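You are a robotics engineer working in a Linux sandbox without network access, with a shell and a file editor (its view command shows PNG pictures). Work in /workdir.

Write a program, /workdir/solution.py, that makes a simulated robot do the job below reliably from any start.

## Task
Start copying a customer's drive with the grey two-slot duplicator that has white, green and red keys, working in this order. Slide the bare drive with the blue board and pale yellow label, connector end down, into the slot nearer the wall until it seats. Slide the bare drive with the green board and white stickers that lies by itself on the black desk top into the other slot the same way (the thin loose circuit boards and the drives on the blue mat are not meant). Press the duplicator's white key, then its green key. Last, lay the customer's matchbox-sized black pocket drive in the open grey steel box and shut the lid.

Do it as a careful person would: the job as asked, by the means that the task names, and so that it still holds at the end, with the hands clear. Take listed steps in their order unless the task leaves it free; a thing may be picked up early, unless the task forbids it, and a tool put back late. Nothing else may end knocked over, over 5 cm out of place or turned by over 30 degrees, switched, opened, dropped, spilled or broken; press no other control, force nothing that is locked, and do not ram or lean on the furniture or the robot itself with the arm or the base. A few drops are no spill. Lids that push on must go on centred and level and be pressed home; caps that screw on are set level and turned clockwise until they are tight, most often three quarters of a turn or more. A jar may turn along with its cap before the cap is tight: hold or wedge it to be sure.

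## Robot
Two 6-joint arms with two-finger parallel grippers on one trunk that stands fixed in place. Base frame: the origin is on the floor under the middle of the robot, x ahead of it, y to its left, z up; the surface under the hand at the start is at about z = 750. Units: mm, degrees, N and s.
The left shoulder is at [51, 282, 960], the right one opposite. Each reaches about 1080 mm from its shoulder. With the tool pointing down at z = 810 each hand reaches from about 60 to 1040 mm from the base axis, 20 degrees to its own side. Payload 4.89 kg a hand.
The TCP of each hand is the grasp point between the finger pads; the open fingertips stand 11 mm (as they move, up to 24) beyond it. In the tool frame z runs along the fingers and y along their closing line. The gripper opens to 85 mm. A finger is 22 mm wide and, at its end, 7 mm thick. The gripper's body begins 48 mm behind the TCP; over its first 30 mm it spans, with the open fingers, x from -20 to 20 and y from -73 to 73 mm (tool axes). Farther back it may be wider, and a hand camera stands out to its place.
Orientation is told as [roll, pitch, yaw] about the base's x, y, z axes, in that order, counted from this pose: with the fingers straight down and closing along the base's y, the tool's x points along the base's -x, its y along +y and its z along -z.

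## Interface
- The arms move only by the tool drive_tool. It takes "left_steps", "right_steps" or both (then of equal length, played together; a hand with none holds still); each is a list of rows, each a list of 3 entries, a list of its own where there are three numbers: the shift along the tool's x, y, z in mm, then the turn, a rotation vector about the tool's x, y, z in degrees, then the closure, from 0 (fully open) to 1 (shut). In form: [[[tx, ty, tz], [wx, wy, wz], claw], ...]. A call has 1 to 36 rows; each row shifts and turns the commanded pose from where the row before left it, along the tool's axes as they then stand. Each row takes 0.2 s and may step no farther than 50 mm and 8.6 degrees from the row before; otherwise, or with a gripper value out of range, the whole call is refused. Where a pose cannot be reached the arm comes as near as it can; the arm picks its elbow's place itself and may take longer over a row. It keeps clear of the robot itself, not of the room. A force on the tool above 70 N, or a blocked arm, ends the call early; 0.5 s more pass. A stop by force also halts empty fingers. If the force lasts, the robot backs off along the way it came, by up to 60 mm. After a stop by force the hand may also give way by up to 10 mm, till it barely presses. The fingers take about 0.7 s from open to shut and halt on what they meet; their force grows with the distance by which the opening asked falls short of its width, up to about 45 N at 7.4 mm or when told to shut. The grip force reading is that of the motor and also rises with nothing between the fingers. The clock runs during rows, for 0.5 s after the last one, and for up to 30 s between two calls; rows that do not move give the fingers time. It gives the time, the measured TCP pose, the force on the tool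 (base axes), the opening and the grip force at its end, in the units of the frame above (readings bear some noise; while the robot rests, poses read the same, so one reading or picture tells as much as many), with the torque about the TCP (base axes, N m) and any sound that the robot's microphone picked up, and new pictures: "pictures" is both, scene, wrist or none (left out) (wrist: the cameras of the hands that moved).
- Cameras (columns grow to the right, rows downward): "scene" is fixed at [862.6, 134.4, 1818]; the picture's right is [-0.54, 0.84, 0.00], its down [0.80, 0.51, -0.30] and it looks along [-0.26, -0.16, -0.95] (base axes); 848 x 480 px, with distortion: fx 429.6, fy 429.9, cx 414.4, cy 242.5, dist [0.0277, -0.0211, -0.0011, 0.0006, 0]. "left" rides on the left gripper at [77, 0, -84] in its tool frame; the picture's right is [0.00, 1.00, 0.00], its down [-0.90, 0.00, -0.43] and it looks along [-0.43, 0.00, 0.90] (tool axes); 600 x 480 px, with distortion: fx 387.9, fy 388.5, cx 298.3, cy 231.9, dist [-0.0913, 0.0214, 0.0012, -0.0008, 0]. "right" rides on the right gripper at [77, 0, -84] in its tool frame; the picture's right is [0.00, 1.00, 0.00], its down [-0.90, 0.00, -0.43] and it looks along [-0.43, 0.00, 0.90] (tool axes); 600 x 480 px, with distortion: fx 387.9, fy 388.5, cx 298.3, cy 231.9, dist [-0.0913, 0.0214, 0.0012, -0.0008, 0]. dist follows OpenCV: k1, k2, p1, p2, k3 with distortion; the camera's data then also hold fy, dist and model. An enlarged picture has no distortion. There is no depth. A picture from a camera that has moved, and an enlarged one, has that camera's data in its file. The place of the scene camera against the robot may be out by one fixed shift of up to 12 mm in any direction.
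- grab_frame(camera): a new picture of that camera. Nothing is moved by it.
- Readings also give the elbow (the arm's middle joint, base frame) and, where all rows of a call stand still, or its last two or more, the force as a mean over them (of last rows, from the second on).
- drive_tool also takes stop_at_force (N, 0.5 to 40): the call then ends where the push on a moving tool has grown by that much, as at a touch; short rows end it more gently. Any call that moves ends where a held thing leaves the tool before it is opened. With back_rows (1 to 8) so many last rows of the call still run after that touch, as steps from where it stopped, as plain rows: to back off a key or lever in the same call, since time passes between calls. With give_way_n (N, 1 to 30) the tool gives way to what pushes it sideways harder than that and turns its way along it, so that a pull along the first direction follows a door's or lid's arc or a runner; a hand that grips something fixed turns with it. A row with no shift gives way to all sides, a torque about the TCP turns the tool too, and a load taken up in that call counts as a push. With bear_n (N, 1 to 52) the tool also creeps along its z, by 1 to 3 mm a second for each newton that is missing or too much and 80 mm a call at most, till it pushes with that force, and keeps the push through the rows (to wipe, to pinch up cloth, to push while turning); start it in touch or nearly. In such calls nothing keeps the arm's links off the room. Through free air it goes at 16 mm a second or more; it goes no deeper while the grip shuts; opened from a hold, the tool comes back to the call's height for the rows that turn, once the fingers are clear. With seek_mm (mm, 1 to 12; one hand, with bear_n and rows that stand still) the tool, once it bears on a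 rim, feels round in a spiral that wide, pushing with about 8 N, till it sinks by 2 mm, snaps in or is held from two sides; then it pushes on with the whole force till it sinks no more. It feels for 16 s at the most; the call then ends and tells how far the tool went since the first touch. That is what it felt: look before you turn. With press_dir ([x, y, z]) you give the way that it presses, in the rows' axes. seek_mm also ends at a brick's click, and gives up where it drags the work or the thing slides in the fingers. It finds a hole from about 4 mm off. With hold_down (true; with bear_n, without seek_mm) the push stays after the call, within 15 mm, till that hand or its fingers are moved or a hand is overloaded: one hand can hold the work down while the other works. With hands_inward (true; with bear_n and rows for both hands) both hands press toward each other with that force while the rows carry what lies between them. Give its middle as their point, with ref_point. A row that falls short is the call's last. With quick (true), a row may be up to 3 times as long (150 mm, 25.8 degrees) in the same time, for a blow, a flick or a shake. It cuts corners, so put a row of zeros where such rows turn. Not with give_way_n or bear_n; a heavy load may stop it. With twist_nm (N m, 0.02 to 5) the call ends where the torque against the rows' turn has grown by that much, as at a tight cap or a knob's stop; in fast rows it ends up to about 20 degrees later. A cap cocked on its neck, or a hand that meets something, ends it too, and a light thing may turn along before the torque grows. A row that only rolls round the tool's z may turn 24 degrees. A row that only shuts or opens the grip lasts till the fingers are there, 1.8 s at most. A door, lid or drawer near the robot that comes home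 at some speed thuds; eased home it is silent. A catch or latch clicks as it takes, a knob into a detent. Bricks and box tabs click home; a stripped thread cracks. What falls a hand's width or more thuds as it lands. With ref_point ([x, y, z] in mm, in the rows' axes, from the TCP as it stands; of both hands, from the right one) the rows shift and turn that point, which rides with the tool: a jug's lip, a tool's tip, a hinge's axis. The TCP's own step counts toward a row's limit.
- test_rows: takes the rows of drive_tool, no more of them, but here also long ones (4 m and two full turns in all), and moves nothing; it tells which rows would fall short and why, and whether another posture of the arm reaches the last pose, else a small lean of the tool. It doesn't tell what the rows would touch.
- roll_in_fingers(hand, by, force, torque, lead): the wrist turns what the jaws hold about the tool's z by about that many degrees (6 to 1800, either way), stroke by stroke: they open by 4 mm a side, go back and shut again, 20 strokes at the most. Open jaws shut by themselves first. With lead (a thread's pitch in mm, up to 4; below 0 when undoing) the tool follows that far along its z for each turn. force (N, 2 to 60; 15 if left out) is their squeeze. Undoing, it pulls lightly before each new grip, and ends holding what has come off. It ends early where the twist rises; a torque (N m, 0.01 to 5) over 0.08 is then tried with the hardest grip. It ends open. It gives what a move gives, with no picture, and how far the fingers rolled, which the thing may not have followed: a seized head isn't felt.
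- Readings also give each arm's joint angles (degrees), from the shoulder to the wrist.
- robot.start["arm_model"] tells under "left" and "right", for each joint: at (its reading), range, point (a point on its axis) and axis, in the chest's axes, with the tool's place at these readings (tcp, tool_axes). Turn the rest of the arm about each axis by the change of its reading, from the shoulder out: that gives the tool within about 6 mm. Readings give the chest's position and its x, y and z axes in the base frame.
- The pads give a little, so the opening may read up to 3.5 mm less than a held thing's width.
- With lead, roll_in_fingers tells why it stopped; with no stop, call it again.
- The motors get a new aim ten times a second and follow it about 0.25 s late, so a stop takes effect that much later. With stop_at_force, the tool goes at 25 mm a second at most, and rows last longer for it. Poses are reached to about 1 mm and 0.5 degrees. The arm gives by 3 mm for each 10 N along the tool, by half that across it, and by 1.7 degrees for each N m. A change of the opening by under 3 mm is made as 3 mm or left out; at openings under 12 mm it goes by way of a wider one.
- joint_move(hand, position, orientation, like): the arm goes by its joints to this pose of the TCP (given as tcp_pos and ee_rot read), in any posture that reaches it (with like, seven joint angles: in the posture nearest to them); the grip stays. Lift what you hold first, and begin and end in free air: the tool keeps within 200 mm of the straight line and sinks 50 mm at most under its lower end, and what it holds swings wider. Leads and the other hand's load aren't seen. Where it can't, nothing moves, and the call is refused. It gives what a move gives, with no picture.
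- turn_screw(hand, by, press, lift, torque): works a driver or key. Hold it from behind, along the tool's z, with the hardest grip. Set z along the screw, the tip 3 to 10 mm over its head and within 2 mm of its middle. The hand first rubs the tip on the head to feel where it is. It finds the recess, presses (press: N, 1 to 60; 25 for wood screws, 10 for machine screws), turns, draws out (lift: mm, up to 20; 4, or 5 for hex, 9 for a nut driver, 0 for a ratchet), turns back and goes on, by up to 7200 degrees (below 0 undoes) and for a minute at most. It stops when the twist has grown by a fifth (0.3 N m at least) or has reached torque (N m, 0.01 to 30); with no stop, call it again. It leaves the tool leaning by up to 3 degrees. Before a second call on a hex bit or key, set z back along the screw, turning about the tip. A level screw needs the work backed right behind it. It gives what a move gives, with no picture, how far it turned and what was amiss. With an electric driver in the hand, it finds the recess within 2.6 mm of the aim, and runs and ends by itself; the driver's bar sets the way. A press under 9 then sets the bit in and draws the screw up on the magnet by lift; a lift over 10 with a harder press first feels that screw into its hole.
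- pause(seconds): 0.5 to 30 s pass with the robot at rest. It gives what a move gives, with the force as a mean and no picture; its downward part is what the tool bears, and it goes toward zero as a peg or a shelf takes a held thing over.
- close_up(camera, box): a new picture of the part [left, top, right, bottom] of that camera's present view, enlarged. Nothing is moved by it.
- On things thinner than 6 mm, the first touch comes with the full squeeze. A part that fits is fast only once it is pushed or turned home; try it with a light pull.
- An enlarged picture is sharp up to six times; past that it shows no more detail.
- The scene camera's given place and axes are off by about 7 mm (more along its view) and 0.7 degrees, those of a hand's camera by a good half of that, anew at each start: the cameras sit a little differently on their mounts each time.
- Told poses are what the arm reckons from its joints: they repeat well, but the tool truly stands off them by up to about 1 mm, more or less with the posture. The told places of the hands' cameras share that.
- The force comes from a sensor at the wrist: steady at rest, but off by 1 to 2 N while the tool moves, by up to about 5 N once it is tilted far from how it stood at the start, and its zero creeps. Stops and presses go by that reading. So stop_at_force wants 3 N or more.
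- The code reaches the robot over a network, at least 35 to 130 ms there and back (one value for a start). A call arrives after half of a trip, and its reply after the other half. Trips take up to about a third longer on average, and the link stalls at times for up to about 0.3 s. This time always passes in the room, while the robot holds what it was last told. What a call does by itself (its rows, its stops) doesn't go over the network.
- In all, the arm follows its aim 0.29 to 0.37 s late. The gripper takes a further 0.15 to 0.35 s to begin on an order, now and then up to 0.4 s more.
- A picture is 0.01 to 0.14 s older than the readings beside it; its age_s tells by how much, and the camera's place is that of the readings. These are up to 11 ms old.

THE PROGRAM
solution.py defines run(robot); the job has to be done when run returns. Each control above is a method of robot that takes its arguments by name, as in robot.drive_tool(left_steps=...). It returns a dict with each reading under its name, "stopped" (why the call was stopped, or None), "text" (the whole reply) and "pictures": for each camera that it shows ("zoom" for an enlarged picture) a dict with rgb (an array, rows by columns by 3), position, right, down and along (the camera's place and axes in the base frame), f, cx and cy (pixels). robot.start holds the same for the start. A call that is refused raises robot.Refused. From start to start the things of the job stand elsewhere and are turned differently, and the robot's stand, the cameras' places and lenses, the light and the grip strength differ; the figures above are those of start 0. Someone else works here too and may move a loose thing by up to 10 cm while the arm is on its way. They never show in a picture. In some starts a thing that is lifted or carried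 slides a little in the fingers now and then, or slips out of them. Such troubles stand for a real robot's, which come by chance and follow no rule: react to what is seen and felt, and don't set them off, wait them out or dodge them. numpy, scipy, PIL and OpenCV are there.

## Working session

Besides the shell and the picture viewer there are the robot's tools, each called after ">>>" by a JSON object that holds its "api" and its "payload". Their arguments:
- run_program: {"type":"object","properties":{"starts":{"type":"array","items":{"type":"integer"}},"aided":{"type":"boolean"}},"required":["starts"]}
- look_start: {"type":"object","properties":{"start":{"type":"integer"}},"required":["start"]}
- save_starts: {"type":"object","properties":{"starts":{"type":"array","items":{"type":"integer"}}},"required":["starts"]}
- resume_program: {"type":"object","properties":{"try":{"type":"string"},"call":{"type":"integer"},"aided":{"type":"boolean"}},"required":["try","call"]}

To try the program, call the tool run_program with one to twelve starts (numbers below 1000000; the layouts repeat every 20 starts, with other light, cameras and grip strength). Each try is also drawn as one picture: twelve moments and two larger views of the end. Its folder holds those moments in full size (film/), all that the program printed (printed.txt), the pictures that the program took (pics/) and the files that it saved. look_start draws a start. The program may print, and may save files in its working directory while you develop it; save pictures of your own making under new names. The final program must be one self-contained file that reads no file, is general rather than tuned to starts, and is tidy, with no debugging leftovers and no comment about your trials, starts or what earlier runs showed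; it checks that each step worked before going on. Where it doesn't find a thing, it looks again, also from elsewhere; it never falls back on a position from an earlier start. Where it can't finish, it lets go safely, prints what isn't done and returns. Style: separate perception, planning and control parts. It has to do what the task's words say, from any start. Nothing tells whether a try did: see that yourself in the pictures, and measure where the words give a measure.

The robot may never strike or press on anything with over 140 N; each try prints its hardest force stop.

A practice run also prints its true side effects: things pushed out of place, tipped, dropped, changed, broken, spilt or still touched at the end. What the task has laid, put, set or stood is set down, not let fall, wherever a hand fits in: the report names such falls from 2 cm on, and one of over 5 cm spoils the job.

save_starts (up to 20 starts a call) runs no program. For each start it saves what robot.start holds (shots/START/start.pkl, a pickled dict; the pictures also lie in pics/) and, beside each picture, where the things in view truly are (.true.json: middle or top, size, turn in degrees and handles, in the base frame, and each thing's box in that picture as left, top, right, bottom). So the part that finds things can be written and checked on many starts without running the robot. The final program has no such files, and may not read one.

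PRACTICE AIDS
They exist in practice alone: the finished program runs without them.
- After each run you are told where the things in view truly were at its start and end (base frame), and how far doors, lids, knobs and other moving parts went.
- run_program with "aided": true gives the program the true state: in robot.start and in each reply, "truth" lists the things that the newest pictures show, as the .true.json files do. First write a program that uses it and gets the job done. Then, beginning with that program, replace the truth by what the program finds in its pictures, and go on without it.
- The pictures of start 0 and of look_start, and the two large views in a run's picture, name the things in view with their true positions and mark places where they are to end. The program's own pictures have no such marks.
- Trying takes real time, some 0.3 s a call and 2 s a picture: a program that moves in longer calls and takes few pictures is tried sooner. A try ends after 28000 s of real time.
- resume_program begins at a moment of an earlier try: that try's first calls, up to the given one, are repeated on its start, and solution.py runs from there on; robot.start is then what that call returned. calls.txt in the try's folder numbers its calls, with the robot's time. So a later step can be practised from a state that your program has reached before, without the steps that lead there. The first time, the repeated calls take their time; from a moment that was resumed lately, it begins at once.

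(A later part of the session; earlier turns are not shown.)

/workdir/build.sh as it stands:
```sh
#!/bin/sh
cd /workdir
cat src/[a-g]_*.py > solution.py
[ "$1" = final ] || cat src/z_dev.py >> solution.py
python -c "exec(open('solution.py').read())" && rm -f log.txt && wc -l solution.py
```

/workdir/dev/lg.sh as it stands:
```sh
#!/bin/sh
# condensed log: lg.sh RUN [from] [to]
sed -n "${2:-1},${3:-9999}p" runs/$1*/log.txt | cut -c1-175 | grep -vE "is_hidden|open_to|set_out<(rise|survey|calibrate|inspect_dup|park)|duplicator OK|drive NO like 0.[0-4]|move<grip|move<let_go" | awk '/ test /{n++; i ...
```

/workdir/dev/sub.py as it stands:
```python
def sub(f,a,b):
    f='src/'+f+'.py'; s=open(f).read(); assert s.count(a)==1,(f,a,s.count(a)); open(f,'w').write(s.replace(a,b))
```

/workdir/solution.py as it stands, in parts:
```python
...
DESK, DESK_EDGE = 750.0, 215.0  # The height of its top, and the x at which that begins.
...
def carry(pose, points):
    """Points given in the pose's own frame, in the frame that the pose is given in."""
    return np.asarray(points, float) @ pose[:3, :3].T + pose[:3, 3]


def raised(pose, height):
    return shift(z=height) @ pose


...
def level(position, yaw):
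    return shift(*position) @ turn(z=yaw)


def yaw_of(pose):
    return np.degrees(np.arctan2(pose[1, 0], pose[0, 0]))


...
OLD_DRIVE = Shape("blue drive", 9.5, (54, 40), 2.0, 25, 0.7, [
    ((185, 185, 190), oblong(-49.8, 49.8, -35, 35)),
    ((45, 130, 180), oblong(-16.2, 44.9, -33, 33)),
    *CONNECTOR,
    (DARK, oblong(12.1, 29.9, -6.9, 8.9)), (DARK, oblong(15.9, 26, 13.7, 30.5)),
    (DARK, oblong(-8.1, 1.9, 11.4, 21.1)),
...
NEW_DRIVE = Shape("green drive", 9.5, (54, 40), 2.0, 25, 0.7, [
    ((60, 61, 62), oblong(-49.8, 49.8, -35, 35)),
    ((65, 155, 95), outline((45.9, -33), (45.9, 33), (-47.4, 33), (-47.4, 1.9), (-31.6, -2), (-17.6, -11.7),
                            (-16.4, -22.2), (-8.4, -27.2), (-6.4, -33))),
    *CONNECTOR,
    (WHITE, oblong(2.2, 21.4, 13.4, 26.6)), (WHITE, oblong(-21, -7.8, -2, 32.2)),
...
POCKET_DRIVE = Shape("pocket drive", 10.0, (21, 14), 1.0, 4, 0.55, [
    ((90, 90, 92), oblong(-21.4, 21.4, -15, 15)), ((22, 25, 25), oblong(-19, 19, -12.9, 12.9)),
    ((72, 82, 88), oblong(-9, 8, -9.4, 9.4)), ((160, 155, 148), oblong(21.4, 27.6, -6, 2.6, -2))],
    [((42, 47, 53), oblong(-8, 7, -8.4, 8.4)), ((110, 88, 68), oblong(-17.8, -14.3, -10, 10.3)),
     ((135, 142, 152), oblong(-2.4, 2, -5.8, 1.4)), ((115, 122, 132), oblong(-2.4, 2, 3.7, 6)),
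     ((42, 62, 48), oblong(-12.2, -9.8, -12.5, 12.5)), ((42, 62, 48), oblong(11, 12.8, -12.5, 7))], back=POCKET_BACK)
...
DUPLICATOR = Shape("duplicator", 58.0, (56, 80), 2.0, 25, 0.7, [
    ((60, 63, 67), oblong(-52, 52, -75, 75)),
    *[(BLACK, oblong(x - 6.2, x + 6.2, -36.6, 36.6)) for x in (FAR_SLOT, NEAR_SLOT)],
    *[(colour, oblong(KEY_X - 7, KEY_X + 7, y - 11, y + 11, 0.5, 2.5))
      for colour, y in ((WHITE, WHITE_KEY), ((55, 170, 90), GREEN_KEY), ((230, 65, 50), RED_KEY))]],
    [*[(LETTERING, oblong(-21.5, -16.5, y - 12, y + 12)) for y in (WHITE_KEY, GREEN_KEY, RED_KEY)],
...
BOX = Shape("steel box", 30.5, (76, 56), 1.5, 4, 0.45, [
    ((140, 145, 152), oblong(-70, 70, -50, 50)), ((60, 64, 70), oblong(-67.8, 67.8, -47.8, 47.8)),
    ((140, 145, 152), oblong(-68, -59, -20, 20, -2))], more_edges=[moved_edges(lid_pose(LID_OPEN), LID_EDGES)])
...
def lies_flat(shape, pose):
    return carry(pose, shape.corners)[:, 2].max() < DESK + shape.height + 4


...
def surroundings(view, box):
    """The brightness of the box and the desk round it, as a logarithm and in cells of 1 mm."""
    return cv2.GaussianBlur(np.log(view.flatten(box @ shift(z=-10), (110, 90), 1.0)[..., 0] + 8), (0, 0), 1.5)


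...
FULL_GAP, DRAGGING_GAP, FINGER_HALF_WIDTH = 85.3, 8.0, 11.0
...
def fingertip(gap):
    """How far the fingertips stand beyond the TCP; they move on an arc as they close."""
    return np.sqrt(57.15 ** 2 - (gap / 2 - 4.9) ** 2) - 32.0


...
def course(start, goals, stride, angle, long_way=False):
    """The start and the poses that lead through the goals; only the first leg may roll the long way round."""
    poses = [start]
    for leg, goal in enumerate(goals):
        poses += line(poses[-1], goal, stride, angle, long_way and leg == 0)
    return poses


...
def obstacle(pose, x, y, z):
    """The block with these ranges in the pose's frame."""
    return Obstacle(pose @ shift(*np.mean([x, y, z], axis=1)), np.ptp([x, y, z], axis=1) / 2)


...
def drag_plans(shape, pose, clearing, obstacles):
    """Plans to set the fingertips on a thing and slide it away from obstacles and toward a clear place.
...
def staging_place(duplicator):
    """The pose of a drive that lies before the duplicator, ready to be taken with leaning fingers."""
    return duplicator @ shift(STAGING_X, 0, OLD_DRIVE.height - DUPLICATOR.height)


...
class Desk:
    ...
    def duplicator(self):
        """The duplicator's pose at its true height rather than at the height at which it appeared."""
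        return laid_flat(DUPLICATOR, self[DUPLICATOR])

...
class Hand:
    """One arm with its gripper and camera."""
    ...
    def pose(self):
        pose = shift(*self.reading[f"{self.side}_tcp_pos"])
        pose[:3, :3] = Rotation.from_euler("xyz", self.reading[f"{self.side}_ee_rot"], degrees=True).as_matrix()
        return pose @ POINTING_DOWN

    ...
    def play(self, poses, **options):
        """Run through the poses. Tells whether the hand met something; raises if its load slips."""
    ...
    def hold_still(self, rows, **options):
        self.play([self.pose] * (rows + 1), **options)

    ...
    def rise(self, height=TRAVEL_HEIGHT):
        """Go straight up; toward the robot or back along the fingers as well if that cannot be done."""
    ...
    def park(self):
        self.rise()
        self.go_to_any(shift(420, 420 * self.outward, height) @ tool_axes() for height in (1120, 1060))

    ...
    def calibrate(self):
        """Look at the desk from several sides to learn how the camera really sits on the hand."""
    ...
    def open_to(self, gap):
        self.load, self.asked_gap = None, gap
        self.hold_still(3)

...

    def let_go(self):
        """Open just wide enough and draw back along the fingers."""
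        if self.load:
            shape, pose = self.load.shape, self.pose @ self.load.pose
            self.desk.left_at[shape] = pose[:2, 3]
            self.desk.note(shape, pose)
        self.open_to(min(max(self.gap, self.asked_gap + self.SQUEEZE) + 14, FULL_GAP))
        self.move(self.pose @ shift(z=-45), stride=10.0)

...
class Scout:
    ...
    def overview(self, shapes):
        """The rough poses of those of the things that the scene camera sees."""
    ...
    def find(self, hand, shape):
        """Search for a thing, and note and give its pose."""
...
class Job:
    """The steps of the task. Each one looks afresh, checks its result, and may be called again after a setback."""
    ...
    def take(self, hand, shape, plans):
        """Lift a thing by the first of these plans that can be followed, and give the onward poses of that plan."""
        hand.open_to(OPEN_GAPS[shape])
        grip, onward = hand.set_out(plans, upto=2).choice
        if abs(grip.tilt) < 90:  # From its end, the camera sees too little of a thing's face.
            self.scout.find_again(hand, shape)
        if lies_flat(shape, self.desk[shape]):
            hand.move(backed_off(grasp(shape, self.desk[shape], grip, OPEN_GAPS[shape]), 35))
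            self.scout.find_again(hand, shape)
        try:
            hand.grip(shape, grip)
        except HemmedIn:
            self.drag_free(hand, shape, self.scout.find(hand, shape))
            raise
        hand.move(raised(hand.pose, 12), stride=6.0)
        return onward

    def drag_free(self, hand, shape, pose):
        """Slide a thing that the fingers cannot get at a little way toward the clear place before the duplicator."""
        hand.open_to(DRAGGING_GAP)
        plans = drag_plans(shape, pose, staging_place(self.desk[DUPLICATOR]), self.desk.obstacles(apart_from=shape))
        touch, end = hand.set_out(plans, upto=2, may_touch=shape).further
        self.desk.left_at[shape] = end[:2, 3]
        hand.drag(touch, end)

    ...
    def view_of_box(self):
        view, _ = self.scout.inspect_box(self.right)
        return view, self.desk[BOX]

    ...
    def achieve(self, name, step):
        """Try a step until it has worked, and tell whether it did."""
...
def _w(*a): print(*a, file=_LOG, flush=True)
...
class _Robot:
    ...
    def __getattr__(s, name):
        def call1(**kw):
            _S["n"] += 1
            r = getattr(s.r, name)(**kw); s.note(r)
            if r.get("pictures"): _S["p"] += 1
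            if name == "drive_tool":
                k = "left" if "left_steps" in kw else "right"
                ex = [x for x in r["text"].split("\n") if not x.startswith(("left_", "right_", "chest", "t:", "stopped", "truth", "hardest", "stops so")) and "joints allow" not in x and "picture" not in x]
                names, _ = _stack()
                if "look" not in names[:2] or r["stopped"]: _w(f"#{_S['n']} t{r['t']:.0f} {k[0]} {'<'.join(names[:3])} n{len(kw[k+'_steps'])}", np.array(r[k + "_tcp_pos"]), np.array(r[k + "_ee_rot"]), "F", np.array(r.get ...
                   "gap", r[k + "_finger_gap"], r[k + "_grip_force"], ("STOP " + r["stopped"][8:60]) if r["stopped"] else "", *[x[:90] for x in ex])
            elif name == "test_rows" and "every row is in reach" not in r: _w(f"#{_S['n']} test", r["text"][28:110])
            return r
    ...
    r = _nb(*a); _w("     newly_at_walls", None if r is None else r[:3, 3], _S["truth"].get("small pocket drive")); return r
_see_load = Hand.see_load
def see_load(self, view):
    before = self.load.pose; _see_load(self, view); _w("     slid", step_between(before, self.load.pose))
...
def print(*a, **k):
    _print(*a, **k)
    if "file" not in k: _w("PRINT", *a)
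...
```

>>> {"api": "run_program", "payload": {"starts": [223,226,229,231], "aided": true}}

```text
start 223: the program ran to its end; ended at 490 s after 161 calls; force stops 0; side effects: small pocket drive was let fall 4 cm into its place; picture: runs/045_start223/film.png
truly, at the start (base frame, mm): old customer drive middle [850.0, 50.0, 755.0], turned 90.0 degrees; duplicator's source bay top [1048.0, 50.0, 772.0], turned -90.0 degrees; new blank drive middle [690.0, 90.0, 755.0], turned 90.0 degrees; duplicator's target bay top [1014.0, 50.0, 772.0], turned -90.0 degrees; duplicator power key middle [985.0, 94.0, 809.0], slid to -0.0 (shut 0.0, open 2.0); duplicator clone key middle [985.0, 50.0, 809.0], slid to -0.0 (shut 0.0, open 2.0); small pocket drive middle [854.0, -140.0, 755.0], turned -90.0 degrees; steel drive box top [355.0, -33.0, 753.0], turned -78.0 degrees; steel box lid middle [441.0, -14.0, 854.0], turned to 110.0 degrees (shut 0.0, open 110.0); kitchen scale middle [625.0, -355.0, 759.0], turned -97.0 degrees; kitchen scale tare button middle [533.0, -399.0, 769.0], slid to -0.0 (shut 0.0, open 2.0); white screw pot middle [750.0, -235.0, 770.0], turned -90.0 degrees; box lock screw middle [455.0, -16.0, 898.0], turned to -0.0 degrees (shut 0.0, open 90.0); folded blue wiping cloth middle [590.0, -135.0, 753.0], its own corners [[503.0, -71.0, 751.0], [503.0, -78.0, 753.0], [507.0, -76.0, 754.0], [511.0, -73.0, 756.0]], 27% lying open; rubber stamp middle [810.0, -415.0, 788.0], turned -85.0 degrees; steel parts dish middle [875.0, -275.0, 771.0], turned -90.0 degrees
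truly, at the end (base frame, mm): old customer drive middle [850.0, 50.0, 755.0], turned 90.0 degrees; duplicator's source bay top [1048.0, 50.0, 772.0], turned -90.0 degrees; new blank drive middle [690.0, 90.0, 755.0], turned 90.0 degrees; duplicator's target bay top [1014.0, 50.0, 772.0], turned -90.0 degrees; duplicator power key middle [985.0, 94.0, 809.0], slid to -0.0 (shut 0.0, open 2.0); duplicator clone key middle [985.0, 50.0, 809.0], slid to -0.0 (shut 0.0, open 2.0); small pocket drive middle [354.0, -36.0, 757.0], turned 93.0 degrees; steel drive box top [355.0, -33.0, 753.0], turned -78.0 degrees; steel box lid middle [345.0, -35.0, 786.0], turned to -0.0 degrees (shut 0.0, open 110.0); box lock screw middle [301.0, -49.0, 783.0], turned to 0.0 degrees (shut 0.0, open 90.0); steel drive box middle [348.0, -34.0, 767.0], turned -78.0 degrees; marker pen middle [525.0, 90.0, 759.0], turned -84.0 degrees; folded blue wiping cloth middle [590.0, -135.0, 753.0], its own corners [[503.0, -71.0, 751.0], [503.0, -78.0, 753.0], [507.0, -76.0, 754.0], [511.0, -73.0, 756.0]], 27% lying open; stray screw middle [650.0, -35.0, 752.0], turned -80.0 degrees; mouse main button middle [624.0, 446.0, 787.0], slid to -0.0 (shut 0.0, open 1.0); mouse menu button middle [625.0, 422.0, 787.0], slid to -0.0 (shut 0.0, open 1.0)
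truly, parts that move: duplicator power key slides from 0 (shut) to 2 (open) mm: -0 at the start, -0 to -0 on the way, -0 at the end; duplicator clone key slides from 0 (shut) to 2 (open) mm: -0 at the start, -0 to -0 on the way, -0 at the end; steel box lid turns from 0 (shut) to 110 (open) degrees: 110 at the start, -0 to 110 on the way, -0 at the end; kitchen scale tare button slides from 0 (shut) to 2 (open) mm: -0 at the start, -0 to -0 on the way, -0 at the end; box lock screw turns from 0 (shut) to 90 (open) degrees: -0 at the start, -0 to -0 on the way, 0 at the end; mouse menu button slides from 0 (shut) to 1 (open) mm: -0 at the start, -0 to -0 on the way, -0 at the end; mouse main button slides from 0 (shut) to 1 (open) mm: -0 at the start, -0 to -0 on the way, -0 at the end; keyboard right arrow key slides from 0 (shut) to 3 (open) mm: -0 at the start, -0 to -0 on the way, -0 at the end
Setback while trying to stow: the pocket drive slipped out of the fingers
Setback while trying to stow: the right hand has no way to its goal
Setback while trying to stow: the pocket drive slipped out of the fingers
stow True
lid True

start 226: the program ran to its end; ended at 187 s after 91 calls; force stops 0; side effects: small pocket drive was let fall 4 cm into its place; picture: runs/045_start226/film.png
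truly, at the start (base frame, mm): old customer drive middle [850.0, 50.0, 755.0], turned 90.0 degrees; duplicator's source bay top [1048.0, 50.0, 772.0], turned -90.0 degrees; new blank drive middle [690.0, 90.0, 755.0], turned 90.0 degrees; duplicator's target bay top [1014.0, 50.0, 772.0], turned -90.0 degrees; duplicator power key middle [985.0, 94.0, 809.0], slid to -0.0 (shut 0.0, open 2.0); duplicator clone key middle [985.0, 50.0, 809.0], slid to -0.0 (shut 0.0, open 2.0); small pocket drive middle [854.0, -140.0, 755.0], turned -90.0 degrees; steel drive box top [396.0, -124.0, 753.0], turned -36.0 degrees; steel box lid middle [449.0, -53.0, 854.0], turned to 110.0 degrees (shut 0.0, open 110.0); box lock screw middle [460.0, -46.0, 898.0], turned to -0.0 degrees (shut 0.0, open 90.0); kitchen scale middle [625.0, -355.0, 759.0], turned -97.0 degrees; kitchen scale tare button middle [533.0, -399.0, 769.0], slid to -0.0 (shut 0.0, open 2.0); rubber stamp middle [810.0, -415.0, 788.0], turned -85.0 degrees; black adapter plug middle [545.0, 244.0, 754.0], turned -160.0 degrees; marker pen middle [525.0, 90.0, 759.0], turned -84.0 degrees; white screw pot middle [750.0, -235.0, 770.0], turned -90.0 degrees
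truly, at the end (base frame, mm): old customer drive middle [850.0, 50.0, 755.0], turned 90.0 degrees; duplicator's source bay top [1048.0, 50.0, 772.0], turned -90.0 degrees; new blank drive middle [690.0, 90.0, 755.0], turned 90.0 degrees; duplicator's target bay top [1014.0, 50.0, 772.0], turned -90.0 degrees; duplicator power key middle [985.0, 94.0, 809.0], slid to -0.0 (shut 0.0, open 2.0); duplicator clone key middle [985.0, 50.0, 809.0], slid to -0.0 (shut 0.0, open 2.0); small pocket drive middle [395.0, -117.0, 757.0], turned -152.0 degrees; steel drive box top [397.0, -124.0, 753.0], turned -37.0 degrees; steel box lid middle [390.0, -132.0, 786.0], turned to -0.0 degrees (shut 0.0, open 110.0); box lock screw middle [367.0, -171.0, 783.0], turned to 0.0 degrees (shut 0.0, open 90.0); steel drive box middle [393.0, -129.0, 767.0], turned -37.0 degrees; marker pen middle [525.0, 90.0, 759.0], turned -84.0 degrees; folded blue wiping cloth middle [590.0, -135.0, 753.0], its own corners [[503.0, -71.0, 751.0], [503.0, -78.0, 753.0], [507.0, -76.0, 754.0], [511.0, -73.0, 756.0]], 27% lying open; mouse main button middle [624.0, 446.0, 787.0], slid to -0.0 (shut 0.0, open 1.0); mouse menu button middle [625.0, 422.0, 787.0], slid to -0.0 (shut 0.0, open 1.0); keyboard right arrow key middle [564.0, 528.0, 771.0], slid to -0.0 (shut 0.0, open 3.0)
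truly, parts that move: duplicator power key slides from 0 (shut) to 2 (open) mm: -0 at the start, -0 to -0 on the way, -0 at the end; duplicator clone key slides from 0 (shut) to 2 (open) mm: -0 at the start, -0 to -0 on the way, -0 at the end; steel box lid turns from 0 (shut) to 110 (open) degrees: 110 at the start, -0 to 110 on the way, -0 at the end; box lock screw turns from 0 (shut) to 90 (open) degrees: -0 at the start, -0 to -0 on the way, 0 at the end; kitchen scale tare button slides from 0 (shut) to 2 (open) mm: -0 at the start, -0 to -0 on the way, -0 at the end; mouse main button slides from 0 (shut) to 1 (open) mm: -0 at the start, -0 to -0 on the way, -0 at the end; mouse menu button slides from 0 (shut) to 1 (open) mm: -0 at the start, -0 to -0 on the way, -0 at the end; keyboard right arrow key slides from 0 (shut) to 3 (open) mm: -0 at the start, -0 to -0 on the way, -0 at the end
Setback while trying to stow: the pocket drive slipped out of the fingers
stow True
lid True

start 229: the program ran to its end; ended at 620 s after 232 calls; force stops 0; side effects: marker was pushed out of place; picture: runs/045_start229/film.png
truly, at the start (base frame, mm): old customer drive middle [850.0, 50.0, 755.0], turned 90.0 degrees; duplicator's source bay top [1041.0, 50.0, 772.0], turned -84.0 degrees; new blank drive middle [690.0, 90.0, 755.0], turned 90.0 degrees; duplicator's target bay top [1007.0, 46.0, 772.0], turned -84.0 degrees; duplicator power key middle [974.0, 87.0, 809.0], slid to -0.0 (shut 0.0, open 2.0); duplicator clone key middle [978.0, 43.0, 809.0], slid to -0.0 (shut 0.0, open 2.0); small pocket drive middle [854.0, -140.0, 755.0], turned -90.0 degrees; steel drive box top [388.0, 9.0, 753.0], turned -138.0 degrees; steel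 box lid middle [447.0, -57.0, 854.0], turned to 110.0 degrees (shut 0.0, open 110.0); box lock screw middle [452.0, -69.0, 898.0], turned to -0.0 degrees (shut 0.0, open 90.0); kitchen scale middle [625.0, -355.0, 759.0], turned -97.0 degrees; folded blue wiping cloth middle [590.0, -135.0, 753.0], its own corners [[503.0, -71.0, 751.0], [503.0, -78.0, 753.0], [507.0, -76.0, 754.0], [511.0, -73.0, 756.0]], 27% lying open; kitchen scale tare button middle [533.0, -399.0, 769.0], slid to -0.0 (shut 0.0, open 2.0); monitor power button middle [807.0, 411.0, 971.0], slid to -0.0 (shut 0.0, open 1.0); black adapter plug middle [545.0, 244.0, 754.0], turned -160.0 degrees; white screw pot middle [750.0, -235.0, 770.0], turned -90.0 degrees
truly, at the end (base frame, mm): old customer drive middle [850.0, 50.0, 755.0], turned 90.0 degrees; duplicator's source bay top [1041.0, 50.0, 772.0], turned -84.0 degrees; new blank drive middle [690.0, 90.0, 755.0], turned 90.0 degrees; duplicator's target bay top [1007.0, 46.0, 772.0], turned -84.0 degrees; duplicator power key middle [974.0, 87.0, 809.0], slid to -0.0 (shut 0.0, open 2.0); duplicator clone key middle [978.0, 43.0, 809.0], slid to -0.0 (shut 0.0, open 2.0); small pocket drive middle [585.0, 62.0, 755.0], turned -14.0 degrees; steel drive box top [387.0, 8.0, 753.0], turned -138.0 degrees; steel box lid middle [380.0, 15.0, 786.0], turned to -0.0 degrees (shut 0.0, open 110.0); box lock screw middle [346.0, 46.0, 783.0], turned to 0.0 degrees (shut 0.0, open 90.0); steel drive box middle [383.0, 13.0, 767.0], turned -138.0 degrees; marker pen middle [611.0, 64.0, 758.0], turned -103.0 degrees; folded blue wiping cloth middle [590.0, -135.0, 753.0], its own corners [[503.0, -71.0, 751.0], [503.0, -78.0, 753.0], [507.0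, -76.0, 754.0], [511.0, -73.0, 756.0]], 27% lying open; black rubber bumper middle [632.0, 158.0, 753.0], turned 10.0 degrees; black rubber bumper middle [620.0, 180.0, 753.0], turned -60.0 degrees; black adapter plug middle [545.0, 244.0, 754.0], turned -160.0 degrees
truly, parts that move: duplicator power key slides from 0 (shut) to 2 (open) mm: -0 at the start, -0 to -0 on the way, -0 at the end; duplicator clone key slides from 0 (shut) to 2 (open) mm: -0 at the start, -0 to -0 on the way, -0 at the end; steel box lid turns from 0 (shut) to 110 (open) degrees: 110 at the start, -0 to 110 on the way, -0 at the end; box lock screw turns from 0 (shut) to 90 (open) degrees: -0 at the start, -0 to -0 on the way, 0 at the end; kitchen scale tare button slides from 0 (shut) to 2 (open) mm: -0 at the start, -0 to -0 on the way, -0 at the end; monitor power button slides from 0 (shut) to 1 (open) mm: -0 at the start, -0 to -0 on the way, -0 at the end; mouse menu button slides from 0 (shut) to 1 (open) mm: -0 at the start, -0 to -0 on the way, -0 at the end; mouse wheel turns from 0 (shut) to 360 (open) degrees: 0 at the start, 0 to 0 on the way, 0 at the end
Setback while trying to stow: the pocket drive slipped out of the fingers
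Setback while trying to stow: the pocket drive is not to be seen where it was
Setback while trying to stow: something is in the way of the right hand
Setback while trying to stow: the pocket drive is not to be seen where it was
Setback while trying to stow: something is in the way of the right hand
Setback while trying to stow: something is in the way of the right hand
stow False
lid True

start 231: the program ran to its end; ended at 413 s after 161 calls; force stops 0; side effects: small pocket drive was let fall 4 cm into its place; picture: runs/045_start231/film.png
truly, at the start (base frame, mm): old customer drive middle [850.0, 0.0, 755.0], turned 90.0 degrees; duplicator's source bay top [1029.0, -13.0, 772.0], turned -95.0 degrees; new blank drive middle [690.0, 40.0, 755.0], turned 90.0 degrees; duplicator's target bay top [995.0, -10.0, 772.0], turned -95.0 degrees; duplicator power key middle [970.0, 37.0, 809.0], slid to -0.0 (shut 0.0, open 2.0); duplicator clone key middle [966.0, -7.0, 809.0], slid to -0.0 (shut 0.0, open 2.0); small pocket drive middle [854.0, -190.0, 755.0], turned -90.0 degrees; steel drive box top [336.0, -131.0, 753.0], turned -122.0 degrees; steel box lid middle [411.0, -177.0, 854.0], turned to 110.0 degrees (shut 0.0, open 110.0); white screw pot middle [750.0, -285.0, 770.0], turned -90.0 degrees; black adapter plug middle [545.0, 194.0, 754.0], turned -160.0 degrees; kitchen scale middle [625.0, -405.0, 759.0], turned -97.0 degrees; spare screw middle [750.0, -292.0, 755.0], turned -97.0 degrees; spare screw middle [750.0, -278.0, 755.0], turned -84.0 degrees; spare screw middle [760.0, -278.0, 755.0], turned -89.0 degrees; black rubber bumper middle [620.0, 130.0, 753.0], turned -60.0 degrees
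truly, at the end (base frame, mm): old customer drive middle [850.0, 0.0, 755.0], turned 90.0 degrees; duplicator's source bay top [1029.0, -13.0, 772.0], turned -95.0 degrees; new blank drive middle [690.0, 40.0, 755.0], turned 90.0 degrees; duplicator's target bay top [995.0, -10.0, 772.0], turned -95.0 degrees; duplicator power key middle [970.0, 37.0, 809.0], slid to -0.0 (shut 0.0, open 2.0); duplicator clone key middle [966.0, -7.0, 809.0], slid to -0.0 (shut 0.0, open 2.0); small pocket drive middle [350.0, -120.0, 757.0], turned 55.0 degrees; steel drive box top [337.0, -130.0, 753.0], turned -122.0 degrees; steel box lid middle [328.0, -125.0, 786.0], turned to -0.0 degrees (shut 0.0, open 110.0); box lock screw middle [287.0, -104.0, 783.0], turned to 0.0 degrees (shut 0.0, open 90.0); steel drive box middle [331.0, -126.0, 767.0], turned -122.0 degrees; folded blue wiping cloth middle [590.0, -185.0, 753.0], its own corners [[503.0, -121.0, 751.0], [503.0, -128.0, 753.0], [507.0, -126.0, 754.0], [511.0, -123.0, 756.0]], 27% lying open; marker pen middle [525.0, 40.0, 759.0], turned -84.0 degrees; keyboard right arrow key middle [564.0, 478.0, 771.0], slid to -0.0 (shut 0.0, open 3.0); keyboard down arrow key middle [564.0, 497.0, 771.0], slid to -0.0 (shut 0.0, open 3.0); keyboard page down key middle [583.0, 478.0, 772.0], slid to -0.0 (shut 0.0, open 3.0)
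truly, parts that move: duplicator power key slides from 0 (shut) to 2 (open) mm: -0 at the start, -0 to -0 on the way, -0 at the end; duplicator clone key slides from 0 (shut) to 2 (open) mm: -0 at the start, -0 to -0 on the way, -0 at the end; steel box lid turns from 0 (shut) to 110 (open) degrees: 110 at the start, -0 to 110 on the way, -0 at the end; box lock screw turns from 0 (shut) to 90 (open) degrees: -0 at the start, -0 to -0 on the way, 0 at the end; mouse menu button slides from 0 (shut) to 1 (open) mm: -0 at the start, -0 to -0 on the way, -0 at the end; kitchen scale tare button slides from 0 (shut) to 2 (open) mm: -0 at the start, -0 to -0 on the way, -0 at the end; keyboard right arrow key slides from 0 (shut) to 3 (open) mm: -0 at the start, -0 to -0 on the way, -0 at the end; keyboard down arrow key slides from 0 (shut) to 3 (open) mm: -0 at the start, -0 to -0 on the way, -0 at the end
Setback while trying to stow: the pocket drive slipped out of the fingers
Setback while trying to stow: the right hand has no way to its goal
Setback while trying to stow: the pocket drive slipped out of the fingers
stow True
lid True
```

```bash
cd /workdir; n=$(grep -n "DROP" runs/045_start229/log.txt | head -1 | cut -d: -f1); dev/lg.sh 045_start229 $n | grep -E "PRINT|DROP|STOP|pocket|Grip|newly|play<drag| drag<|drag" | grep -v "NO like" | cut -c1-165 | head -48; ls runs/045_start229/pics/*right.png | wc -l
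```

```text
DROP pocket drive stow_pocket_drive 22 of 25
#45 t113 r move<set_out<stow_pocket_drive n26 [382.1  12.9 822.8] [-0.2  0.1 -0.5] F [-0.1  0.   0. ] gap 19.5 0.0 
PRINT Setback while trying to stow: the pocket drive slipped out of the fingers
     pocket_drive_in -> 0.0
     newly_at_walls [436.6  51.3 765. ] {'name': 'small pocket drive', 'centre': [458.0, 78.0, 755.0], 'size': [30.0, 50.0, 10.0], 'yaw': -13.0, 'tilt': 180, 'foot_t
#56 t130 r move<set_out<drag_free n8 [437.1  51.2 849.8] [ 0.2 -0.1 -0.1] F [ 0.3 -0.2  0.6] gap 7.2 0.1 
#57 t131 r feel<touch_down<drag n3 [436.6  51.3 838.1] [ 0.2 -0.1 -0.1] F [ 0.  -0.3  0.4] gap 7.2 0.1 
#58 t139 r feel<touch_down<drag n36 [436.5  51.3 801.9] [ 0.2 -0.1 -0.1] F [0.6 0.1 0.2] gap 7.2 0.0 
#59 t141 r feel<touch_down<drag n23 [436.3  51.1 798.3] [ 0.2 -0.1 -0.1] F [ 0.1  0.3 -0.2] gap 7.2 0.1 STOP in row 7 (right hand): the force on the tool changed
#60 t143 r drag<drag_free<pull_off_walls n6 [436.6  51.2 785.2] [ 0.2 -0.1 -0.1] F [0.2 0.1 0.3] gap 7.2 0.0 
#61 t146 r drag<drag_free<pull_off_walls n14 [471.2  70.8 783.5] [-0.1  0.  -0.1] F [-2.  -1.1  7.7] gap 7.2 0.1 
#62 t148 r drag<drag_free<pull_off_walls n4 [471.3  71.  815.9] [-0.1  0.1 -0.1] F [ 0.   0.  -0.4] gap 7.2 0.0 
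     pocket_drive_in -> 0.0
    p17 pocket drive's back OK like 0.65 sup 0.65 shown 1.00 mid [452.7 -22.5 765.7] X [42.  38.9 -0. ] Z [ 38.9 -42.   -0.1] true ([490.0, 96.0, 755.0], -13.0, 180)
    p19 pocket drive OK like 0.58 sup 0.51 shown 0.37 mid [518.1  88.5 807.4] X [31.2 -2.2 48. ] Z [-45.6 -19.6  28.7] true ([490.0, 96.0, 755.0], -13.0, 180)
PRINT Setback while trying to stow: the pocket drive is not to be seen where it was
     pocket_drive_in -> 0.0
     newly_at_walls None {'name': 'small pocket drive', 'centre': [490.0, 96.0, 755.0], 'size': [30.0, 50.0, 10.0], 'yaw': -13.0, 'tilt': 180, 'foot_top_z': [750.0, 
     pocket_drive_in -> 0.0
    p23 pocket drive's back OK like 0.72 sup 0.72 shown 1.00 mid [489.9 100.  754.7] X [-13.6 -55.7  -0. ] Z [ -0.    0.  -57.3] true ([490.0, 96.0, 755.0], -13.0, 1
    p24 pocket drive's back OK like 0.57 sup 0.58 shown 1.00 mid [490.4  99.6 754.4] X [-13.9 -55.6  -0. ] Z [ -0.    0.  -57.3] true ([490.0, 96.0, 755.0], -13.0, 1
#103 t304 r move<take<take_pocket_drive n2 [491.1 104.1 810.1] [ 0.1 20.1 76.4] F [-0.3 -0.2 -0.1] gap 46.4 0.1 
    p25 pocket drive's back OK like 0.60 sup 0.70 shown 1.00 mid [490.9  99.8 753.9] X [-14.1 -55.5   0. ] Z [ -0.   -0.  -57.3] true ([490.0, 96.0, 755.0], -13.0, 1
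     pocket drive Grip(tilt=20, roll=180, from_back=True)
#105 t306 r feel<touch_down<grip n6 [492.4 106.7 789. ] [ 0.  20.  75.8] F [-0.1 -0.7 -0.2] gap 46.4 0.0 STOP in row 6 (right hand): the force on the tool changed
    p26 pocket drive's back OK like 0.68 sup 0.65 shown 1.00 mid [489.8 100.  754.6] X [-13.7 -55.6   0. ] Z [ -0.    0.  -57.3] true ([490.0, 96.0, 755.0], -13.0, 1
#113 t322 r move<set_out<drag_free n5 [489.4  99.1 844.9] [ 0.2  0.1 -0.1] F [-0.1  0.   0.5] gap 8.3 0.1 
#114 t323 r feel<touch_down<drag n3 [490.4 100.5 833.1] [-0.3  0.  -0.1] F [-0.2  0.2  0.3] gap 8.3 0.0 
#115 t331 r feel<touch_down<drag n36 [490.8 100.7 796.5] [ 0.2  0.  -0.1] F [-0.1  0.   0.4] gap 8.3 0.0 
#116 t335 r feel<touch_down<drag n23 [490.8 100.8 783.6] [ 0.2  0.1 -0.1] F [-0.5  0.2  1.2] gap 8.3 0.0 STOP in row 17 (right hand): the force on the tool change
#117 t337 r drag<drag_free<take n6 [490.8 100.9 783.6] [ 0.1  0.  -0.1] F [-1.1 -0.5  5. ] gap 8.8 0.2 
#118 t340 r drag<drag_free<take n14 [528.7  99.1 783.4] [ 0.2  0.1 -0.1] F [-2.   0.3  4.4] gap 8.3 0.1 
#119 t342 r drag<drag_free<take n4 [529.7  99.2 816.1] [ 0.2  0.  -0.1] F [0.1 0.2 0.2] gap 8.3 0.1 
PRINT Setback while trying to stow: something is in the way of the right hand
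     pocket_drive_in -> 0.0
     newly_at_walls None {'name': 'small pocket drive', 'centre': [528.0, 95.0, 755.0], 'size': [30.0, 50.0, 10.0], 'yaw': -13.0, 'tilt': 180, 'foot_top_z': [750.0, 
     pocket_drive_in -> 0.0
    p30 pocket drive's back OK like 0.71 sup 0.86 shown 1.00 mid [527.5  98.  754.7] X [-13.2 -55.8   0. ] Z [  0.   -0.  -57.3] true ([528.0, 95.0, 755.0], -13.0, 1
#138 t402 r move<take<take_pocket_drive n2 [532.9 113.3 804. ] [   0.    -0.2 -103.2] F [-0.2  0.2 -0.1] gap 45.6 0.0 
PRINT Setback while trying to stow: the pocket drive is not to be seen where it was
     pocket_drive_in -> 0.0
     newly_at_walls None {'name': 'small pocket drive', 'centre': [528.0, 95.0, 755.0], 'size': [30.0, 50.0, 10.0], 'yaw': -13.0, 'tilt': 180, 'foot_top_z': [750.0, 
     pocket_drive_in -> 0.0
    p35 pocket drive's back OK like 0.70 sup 0.78 shown 1.00 mid [527.9  98.4 754.8] X [-12.9 -55.8   0. ] Z [  0.   -0.  -57.3] true ([528.0, 95.0, 755.0], -13.0, 1
#155 t435 r move<take<take_pocket_drive n2 [533.1 112.9 803. ] [   0.     0.  -103.5] F [ 0.3 -0.4  0.1] gap 45.6 0.0 
     pocket drive Grip(tilt=0, roll=0, from_back=True)
#157 t438 r feel<touch_down<grip n6 [530.8 102.6 787.7] [   0.4    0.2 -103.5] F [-0.2 -0.8  1.2] gap 45.6 0.5 STOP in row 6 (right hand): the force on the tool chan
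    p38 pocket drive's back OK like 0.71 sup 0.81 shown 1.00 mid [527.7  98.2 754.8] X [-13.  -55.8   0. ] Z [ -0.   -0.  -57.3] true ([528.0, 95.0, 755.0], -13.0, 1
47
```

```bash
cd /workdir; cat > /tmp/ed.py <<'EOF'
exec(open('dev/sub.py').read())
sub('f_hand', '''    def let_go(self):
''', '''    def find_hindrance(self):
        """A block for what one open finger has come down on. The torque under a light push tells which finger."""
        tool, unloaded = self.pose, self.reading[f"{self.side}_moment"]
        self.hold_still(6, bear_n=4, press_dir=(-tool[2, :3]).tolist())
        torque = np.subtract(self.reading[f"{self.side}_moment"], unloaded) @ tool[:3, 0]
        self.play(course(self.pose, [raised(tool, 20)], 10.0, 2.0))
        outward = -np.copysign(1, torque) * tool[:3, 1]
        tip = carry(tool, (0, 0, fingertip(self.gap))) + self.gap / 2 * outward
        return obstacle(level([*tip[:2], DESK], np.degrees(np.arctan2(*outward[1::-1]))), (0, 30), (-60, 60), (0, 20))

    def let_go(self):
''')
sub('g_job', '''        except HemmedIn:
            self.drag_free(hand, shape, self.scout.find(hand, shape))
''', '''        except HemmedIn:
            hindrances = [hand.find_hindrance()] if lies_flat(shape, self.desk[shape]) else []
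            self.drag_free(hand, shape, self.scout.find(hand, shape), hindrances)
''')
sub('g_job', '''    def drag_free(self, hand, shape, pose):
        """Slide a thing that the fingers cannot get at a little way toward the clear place before the duplicator."""
        hand.open_to(DRAGGING_GAP)
        plans = drag_plans(shape, pose, staging_place(self.desk[DUPLICATOR]), self.desk.obstacles(apart_from=shape))
''', '''    def drag_free(self, hand, shape, pose, hindrances=()):
        """Slide a thing that the fingers cannot get at a little way toward the clear place before the duplicator."""
        hand.open_to(DRAGGING_GAP)
        obstacles = [*self.desk.obstacles(apart_from=shape), *hindrances]
        plans = drag_plans(shape, pose, staging_place(self.desk[DUPLICATOR]), obstacles)
''')
sub('z_dev', '''_see_load = Hand.see_load
''', '''_fh = Hand.find_hindrance
def _find_hindrance(self):
    r = _fh(self); _w("     hindrance", r.pose[:3, 3], yaw_of(r.pose)); return r
Hand.find_hindrance = _find_hindrance
_see_load = Hand.see_load
''')
sub('z_dev', '''"gap", r[k + "_finger_gap"],''', '''*(("M", 100 * np.array(r[k + "_moment"])) if "find_hindrance" in names or r["stopped"] else ()), "gap", r[k + "_finger_gap"],''')
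EOF
python /tmp/ed.py; awk 'length>120' src/[a-g]*.py
cat > dev/res3.py <<'EOF'

def _run(robot):
    job = Job(robot)
    def prep():
        job.right.rise(); job.right.park(); job.left.park()
        job.desk.last_seen.update(job.scout.overview([DUPLICATOR, OLD_DRIVE, NEW_DRIVE, BOX])); job.right.calibrate()
        job.first_surroundings = surroundings(*job.view_of_box())
        job.desk.left_at[POCKET_DRIVE] = np.array([480., 90.])
    job.achieve("prep", prep)
    job.ATTEMPTS = 8
    print("stow", job.achieve("stow", job.stow_pocket_drive))
EOF
./build.sh; cat dev/res3.py >> solution.py; sed -n '60,64p' runs/045_start229/calls.txt
```

```text
1845 solution.py
60 142.7 s drive_tool
61 146.2 s drive_tool
62 147.7 s drive_tool
63 147.7 s test_rows
64 149.4 s drive_tool
```

>>> {"api": "resume_program", "payload": {"try": "045_start229", "call": 62, "aided": true}}

```text
start 229: the program ran to its end; ended at 347 s after 98 calls; force stops 0; side effects: none; picture: runs/046_start229/film.png
truly, at the start (base frame, mm): old customer drive middle [850.0, 50.0, 755.0], turned 90.0 degrees; duplicator's source bay top [1041.0, 50.0, 772.0], turned -84.0 degrees; new blank drive middle [690.0, 90.0, 755.0], turned 90.0 degrees; duplicator's target bay top [1007.0, 46.0, 772.0], turned -84.0 degrees; duplicator power key middle [974.0, 87.0, 809.0], slid to -0.0 (shut 0.0, open 2.0); duplicator clone key middle [978.0, 43.0, 809.0], slid to -0.0 (shut 0.0, open 2.0); small pocket drive middle [854.0, -140.0, 755.0], turned -90.0 degrees; steel drive box top [388.0, 9.0, 753.0], turned -138.0 degrees; steel box lid middle [447.0, -57.0, 854.0], turned to 110.0 degrees (shut 0.0, open 110.0); box lock screw middle [452.0, -69.0, 898.0], turned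 to -0.0 degrees (shut 0.0, open 90.0); kitchen scale middle [625.0, -355.0, 759.0], turned -97.0 degrees; folded blue wiping cloth middle [590.0, -135.0, 753.0], its own corners [[503.0, -71.0, 751.0], [503.0, -78.0, 753.0], [507.0, -76.0, 754.0], [511.0, -73.0, 756.0]], 27% lying open; kitchen scale tare button middle [533.0, -399.0, 769.0], slid to -0.0 (shut 0.0, open 2.0); monitor power button middle [807.0, 411.0, 971.0], slid to -0.0 (shut 0.0, open 1.0); black adapter plug middle [545.0, 244.0, 754.0], turned -160.0 degrees; white screw pot middle [750.0, -235.0, 770.0], turned -90.0 degrees
truly, at the end (base frame, mm): old customer drive middle [850.0, 50.0, 755.0], turned 90.0 degrees; duplicator's source bay top [1041.0, 50.0, 772.0], turned -84.0 degrees; new blank drive middle [690.0, 90.0, 755.0], turned 90.0 degrees; duplicator's target bay top [1007.0, 46.0, 772.0], turned -84.0 degrees; duplicator power key middle [974.0, 87.0, 809.0], slid to -0.0 (shut 0.0, open 2.0); duplicator clone key middle [978.0, 43.0, 809.0], slid to -0.0 (shut 0.0, open 2.0); small pocket drive middle [380.0, 11.0, 757.0], turned -14.0 degrees; steel drive box top [387.0, 8.0, 753.0], turned -138.0 degrees; steel box lid middle [446.0, -58.0, 854.0], turned to 110.0 degrees (shut 0.0, open 110.0); box lock screw middle [451.0, -70.0, 898.0], turned to -0.0 degrees (shut 0.0, open 90.0); steel drive box middle [382.0, 13.0, 767.0], turned -138.0 degrees; marker pen middle [526.0, 90.0, 759.0], turned -84.0 degrees; folded blue wiping cloth middle [590.0, -135.0, 753.0], its own corners [[503.0, -71.0, 751.0], [503.0, -78.0, 753.0], [507.0, -76.0, 754.0], [511.0, -73.0, 756.0]], 27% lying open; black rubber bumper middle [632.0, 158.0, 753.0], turned 10.0 degrees; black rubber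 bumper middle [620.0, 180.0, 753.0], turned -60.0 degrees; black adapter plug middle [545.0, 244.0, 754.0], turned -160.0 degrees
truly, parts that move: duplicator power key slides from 0 (shut) to 2 (open) mm: -0 at the start, -0 to -0 on the way, -0 at the end; duplicator clone key slides from 0 (shut) to 2 (open) mm: -0 at the start, -0 to -0 on the way, -0 at the end; steel box lid turns from 0 (shut) to 110 (open) degrees: 110 at the start, 110 to 110 on the way, 110 at the end; box lock screw turns from 0 (shut) to 90 (open) degrees: -0 at the start, -0 to -0 on the way, -0 at the end; kitchen scale tare button slides from 0 (shut) to 2 (open) mm: -0 at the start, -0 to -0 on the way, -0 at the end; monitor power button slides from 0 (shut) to 1 (open) mm: -0 at the start, -0 to -0 on the way, -0 at the end; mouse menu button slides from 0 (shut) to 1 (open) mm: -0 at the start, -0 to -0 on the way, -0 at the end; mouse wheel turns from 0 (shut) to 360 (open) degrees: 0 at the start, 0 to 0 on the way, 0 at the end
Setback while trying to stow: something is in the way of the right hand
stow True
```

```bash
cd /workdir; grep -E "PRINT|hindrance|Grip|drag<|STOP" runs/046_start229/log.txt | cut -c1-175 | head -14
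```

```text
     pocket drive Grip(tilt=20, roll=180, from_back=True)
#47 t252 r feel<touch_down<grip n6 [493.3 107.3 789.5] [-0.3 20.1 75.9] F [-0.4  0.2  0.4] M [ 1. -7.  3.] gap 46.4 0.0 STOP in row 6 (right hand): the force on the tool chang
#48 t253 r find_hindrance<_find_hindrance<take n6 [492.9 107.2 789.3] [-0.4 20.1 75.7] F [-0.7 -0.9  3.9] M [ -1. -17.  -1.] gap 46.4 0.3 
#49 t255 r find_hindrance<_find_hindrance<take n3 [493.7 107.4 807.7] [ 0.  20.3 76.4] F [-0.5 -0.4 -0.2] M [ 5. -5.  0.] gap 46.4 0.0 
     hindrance [528.6  90.7 760. ] -13.996901260725517
#60 t282 r feel<touch_down<drag n22 [489.9 100.4 783.4] [-0.1  0.1  0. ] F [-0.7  0.3  1.4] M [-5. -4.  2.] gap 8.3 0.0 STOP in row 17 (right hand): the force on the tool chan
#61 t284 r drag<drag_free<take n6 [489.9 100.4 783.4] [-0.1  0.1  0. ] F [-1.4 -0.8  5.8] gap 8.3 0.1 
#62 t287 r drag<drag_free<take n14 [471.3 134.4 783.6] [ 0.3 -0.5  0. ] F [ 1.4 -2.1  6.6] gap 8.8 1.1 
#63 t289 r drag<drag_free<take n4 [470.9 135.3 815.2] [ 0.4 -0.4  0. ] F [-0.3 -0.2  0.1] gap 8.3 0.2 
PRINT Setback while trying to stow: something is in the way of the right hand
     pocket drive Grip(tilt=20, roll=180, from_back=True)
#82 t323 r feel<touch_down<grip n18 [473.1 141.1 773.8] [-0.1 20.2 76.1] F [ 0.  -0.5  0.4] M [6. 0. 2.] gap 45.6 0.1 STOP in row 13 (right hand): the force on the tool change
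#91 t339 r feel<touch_down<set_down n25 [383.5  23.4 779.6] [-0.2 20.2 76.1] F [-0.4 -0.9  0.7] M [15. -5.  0.] gap 29.6 28.6 STOP in row 18 (right hand): the force on the too
PRINT stow True
```

```bash
cd /workdir; cat > /tmp/ed.py <<'EOF'
exec(open('dev/sub.py').read())
sub('f_hand', 'self.hold_still(6, bear_n=4, press_dir', 'self.hold_still(6, bear_n=7, press_dir')
EOF
python /tmp/ed.py; rm -rf src_v8; cp -r src src_v8; cat dev/monkey.py; ./build.sh; cat dev/monkey.py >> solution.py
```

```text
def _run(robot):
    rnd = random.Random(str(robot.start["left_tcp_pos"]) + str(robot.start["pictures"]["scene"]["position"]))
    shape = rnd.choice([OLD_DRIVE, NEW_DRIVE])
    phase = rnd.choice(["fetch_drive"] * 4 + ["enter_slot"] * 2 + ["swing_drive"])
    _S["drop"] = (shape, phase, rnd.uniform(0.7 if phase == "swing_drive" else 0.2, 1.0), 1 if phase == "enter_slot" else 8)
    print("monkey", shape.name, phase, round(_S["drop"][2], 2))
    job = Job(robot)
    steps = [("look", job.prepare), ("blue", lambda: job.load_drive(OLD_DRIVE, FAR_SLOT)), ("green", lambda: job.load_drive(NEW_DRIVE, NEAR_SLOT))][:2 if shape is OLD_DRIVE else 3]
    job.ATTEMPTS = 8
    while steps and job.achieve(*steps[0]): steps.pop(0)
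    print("left", [s[0] for s in steps], read_display(job.scout.inspect_duplicator(job.left), job.desk[DUPLICATOR]))
1845 solution.py
```

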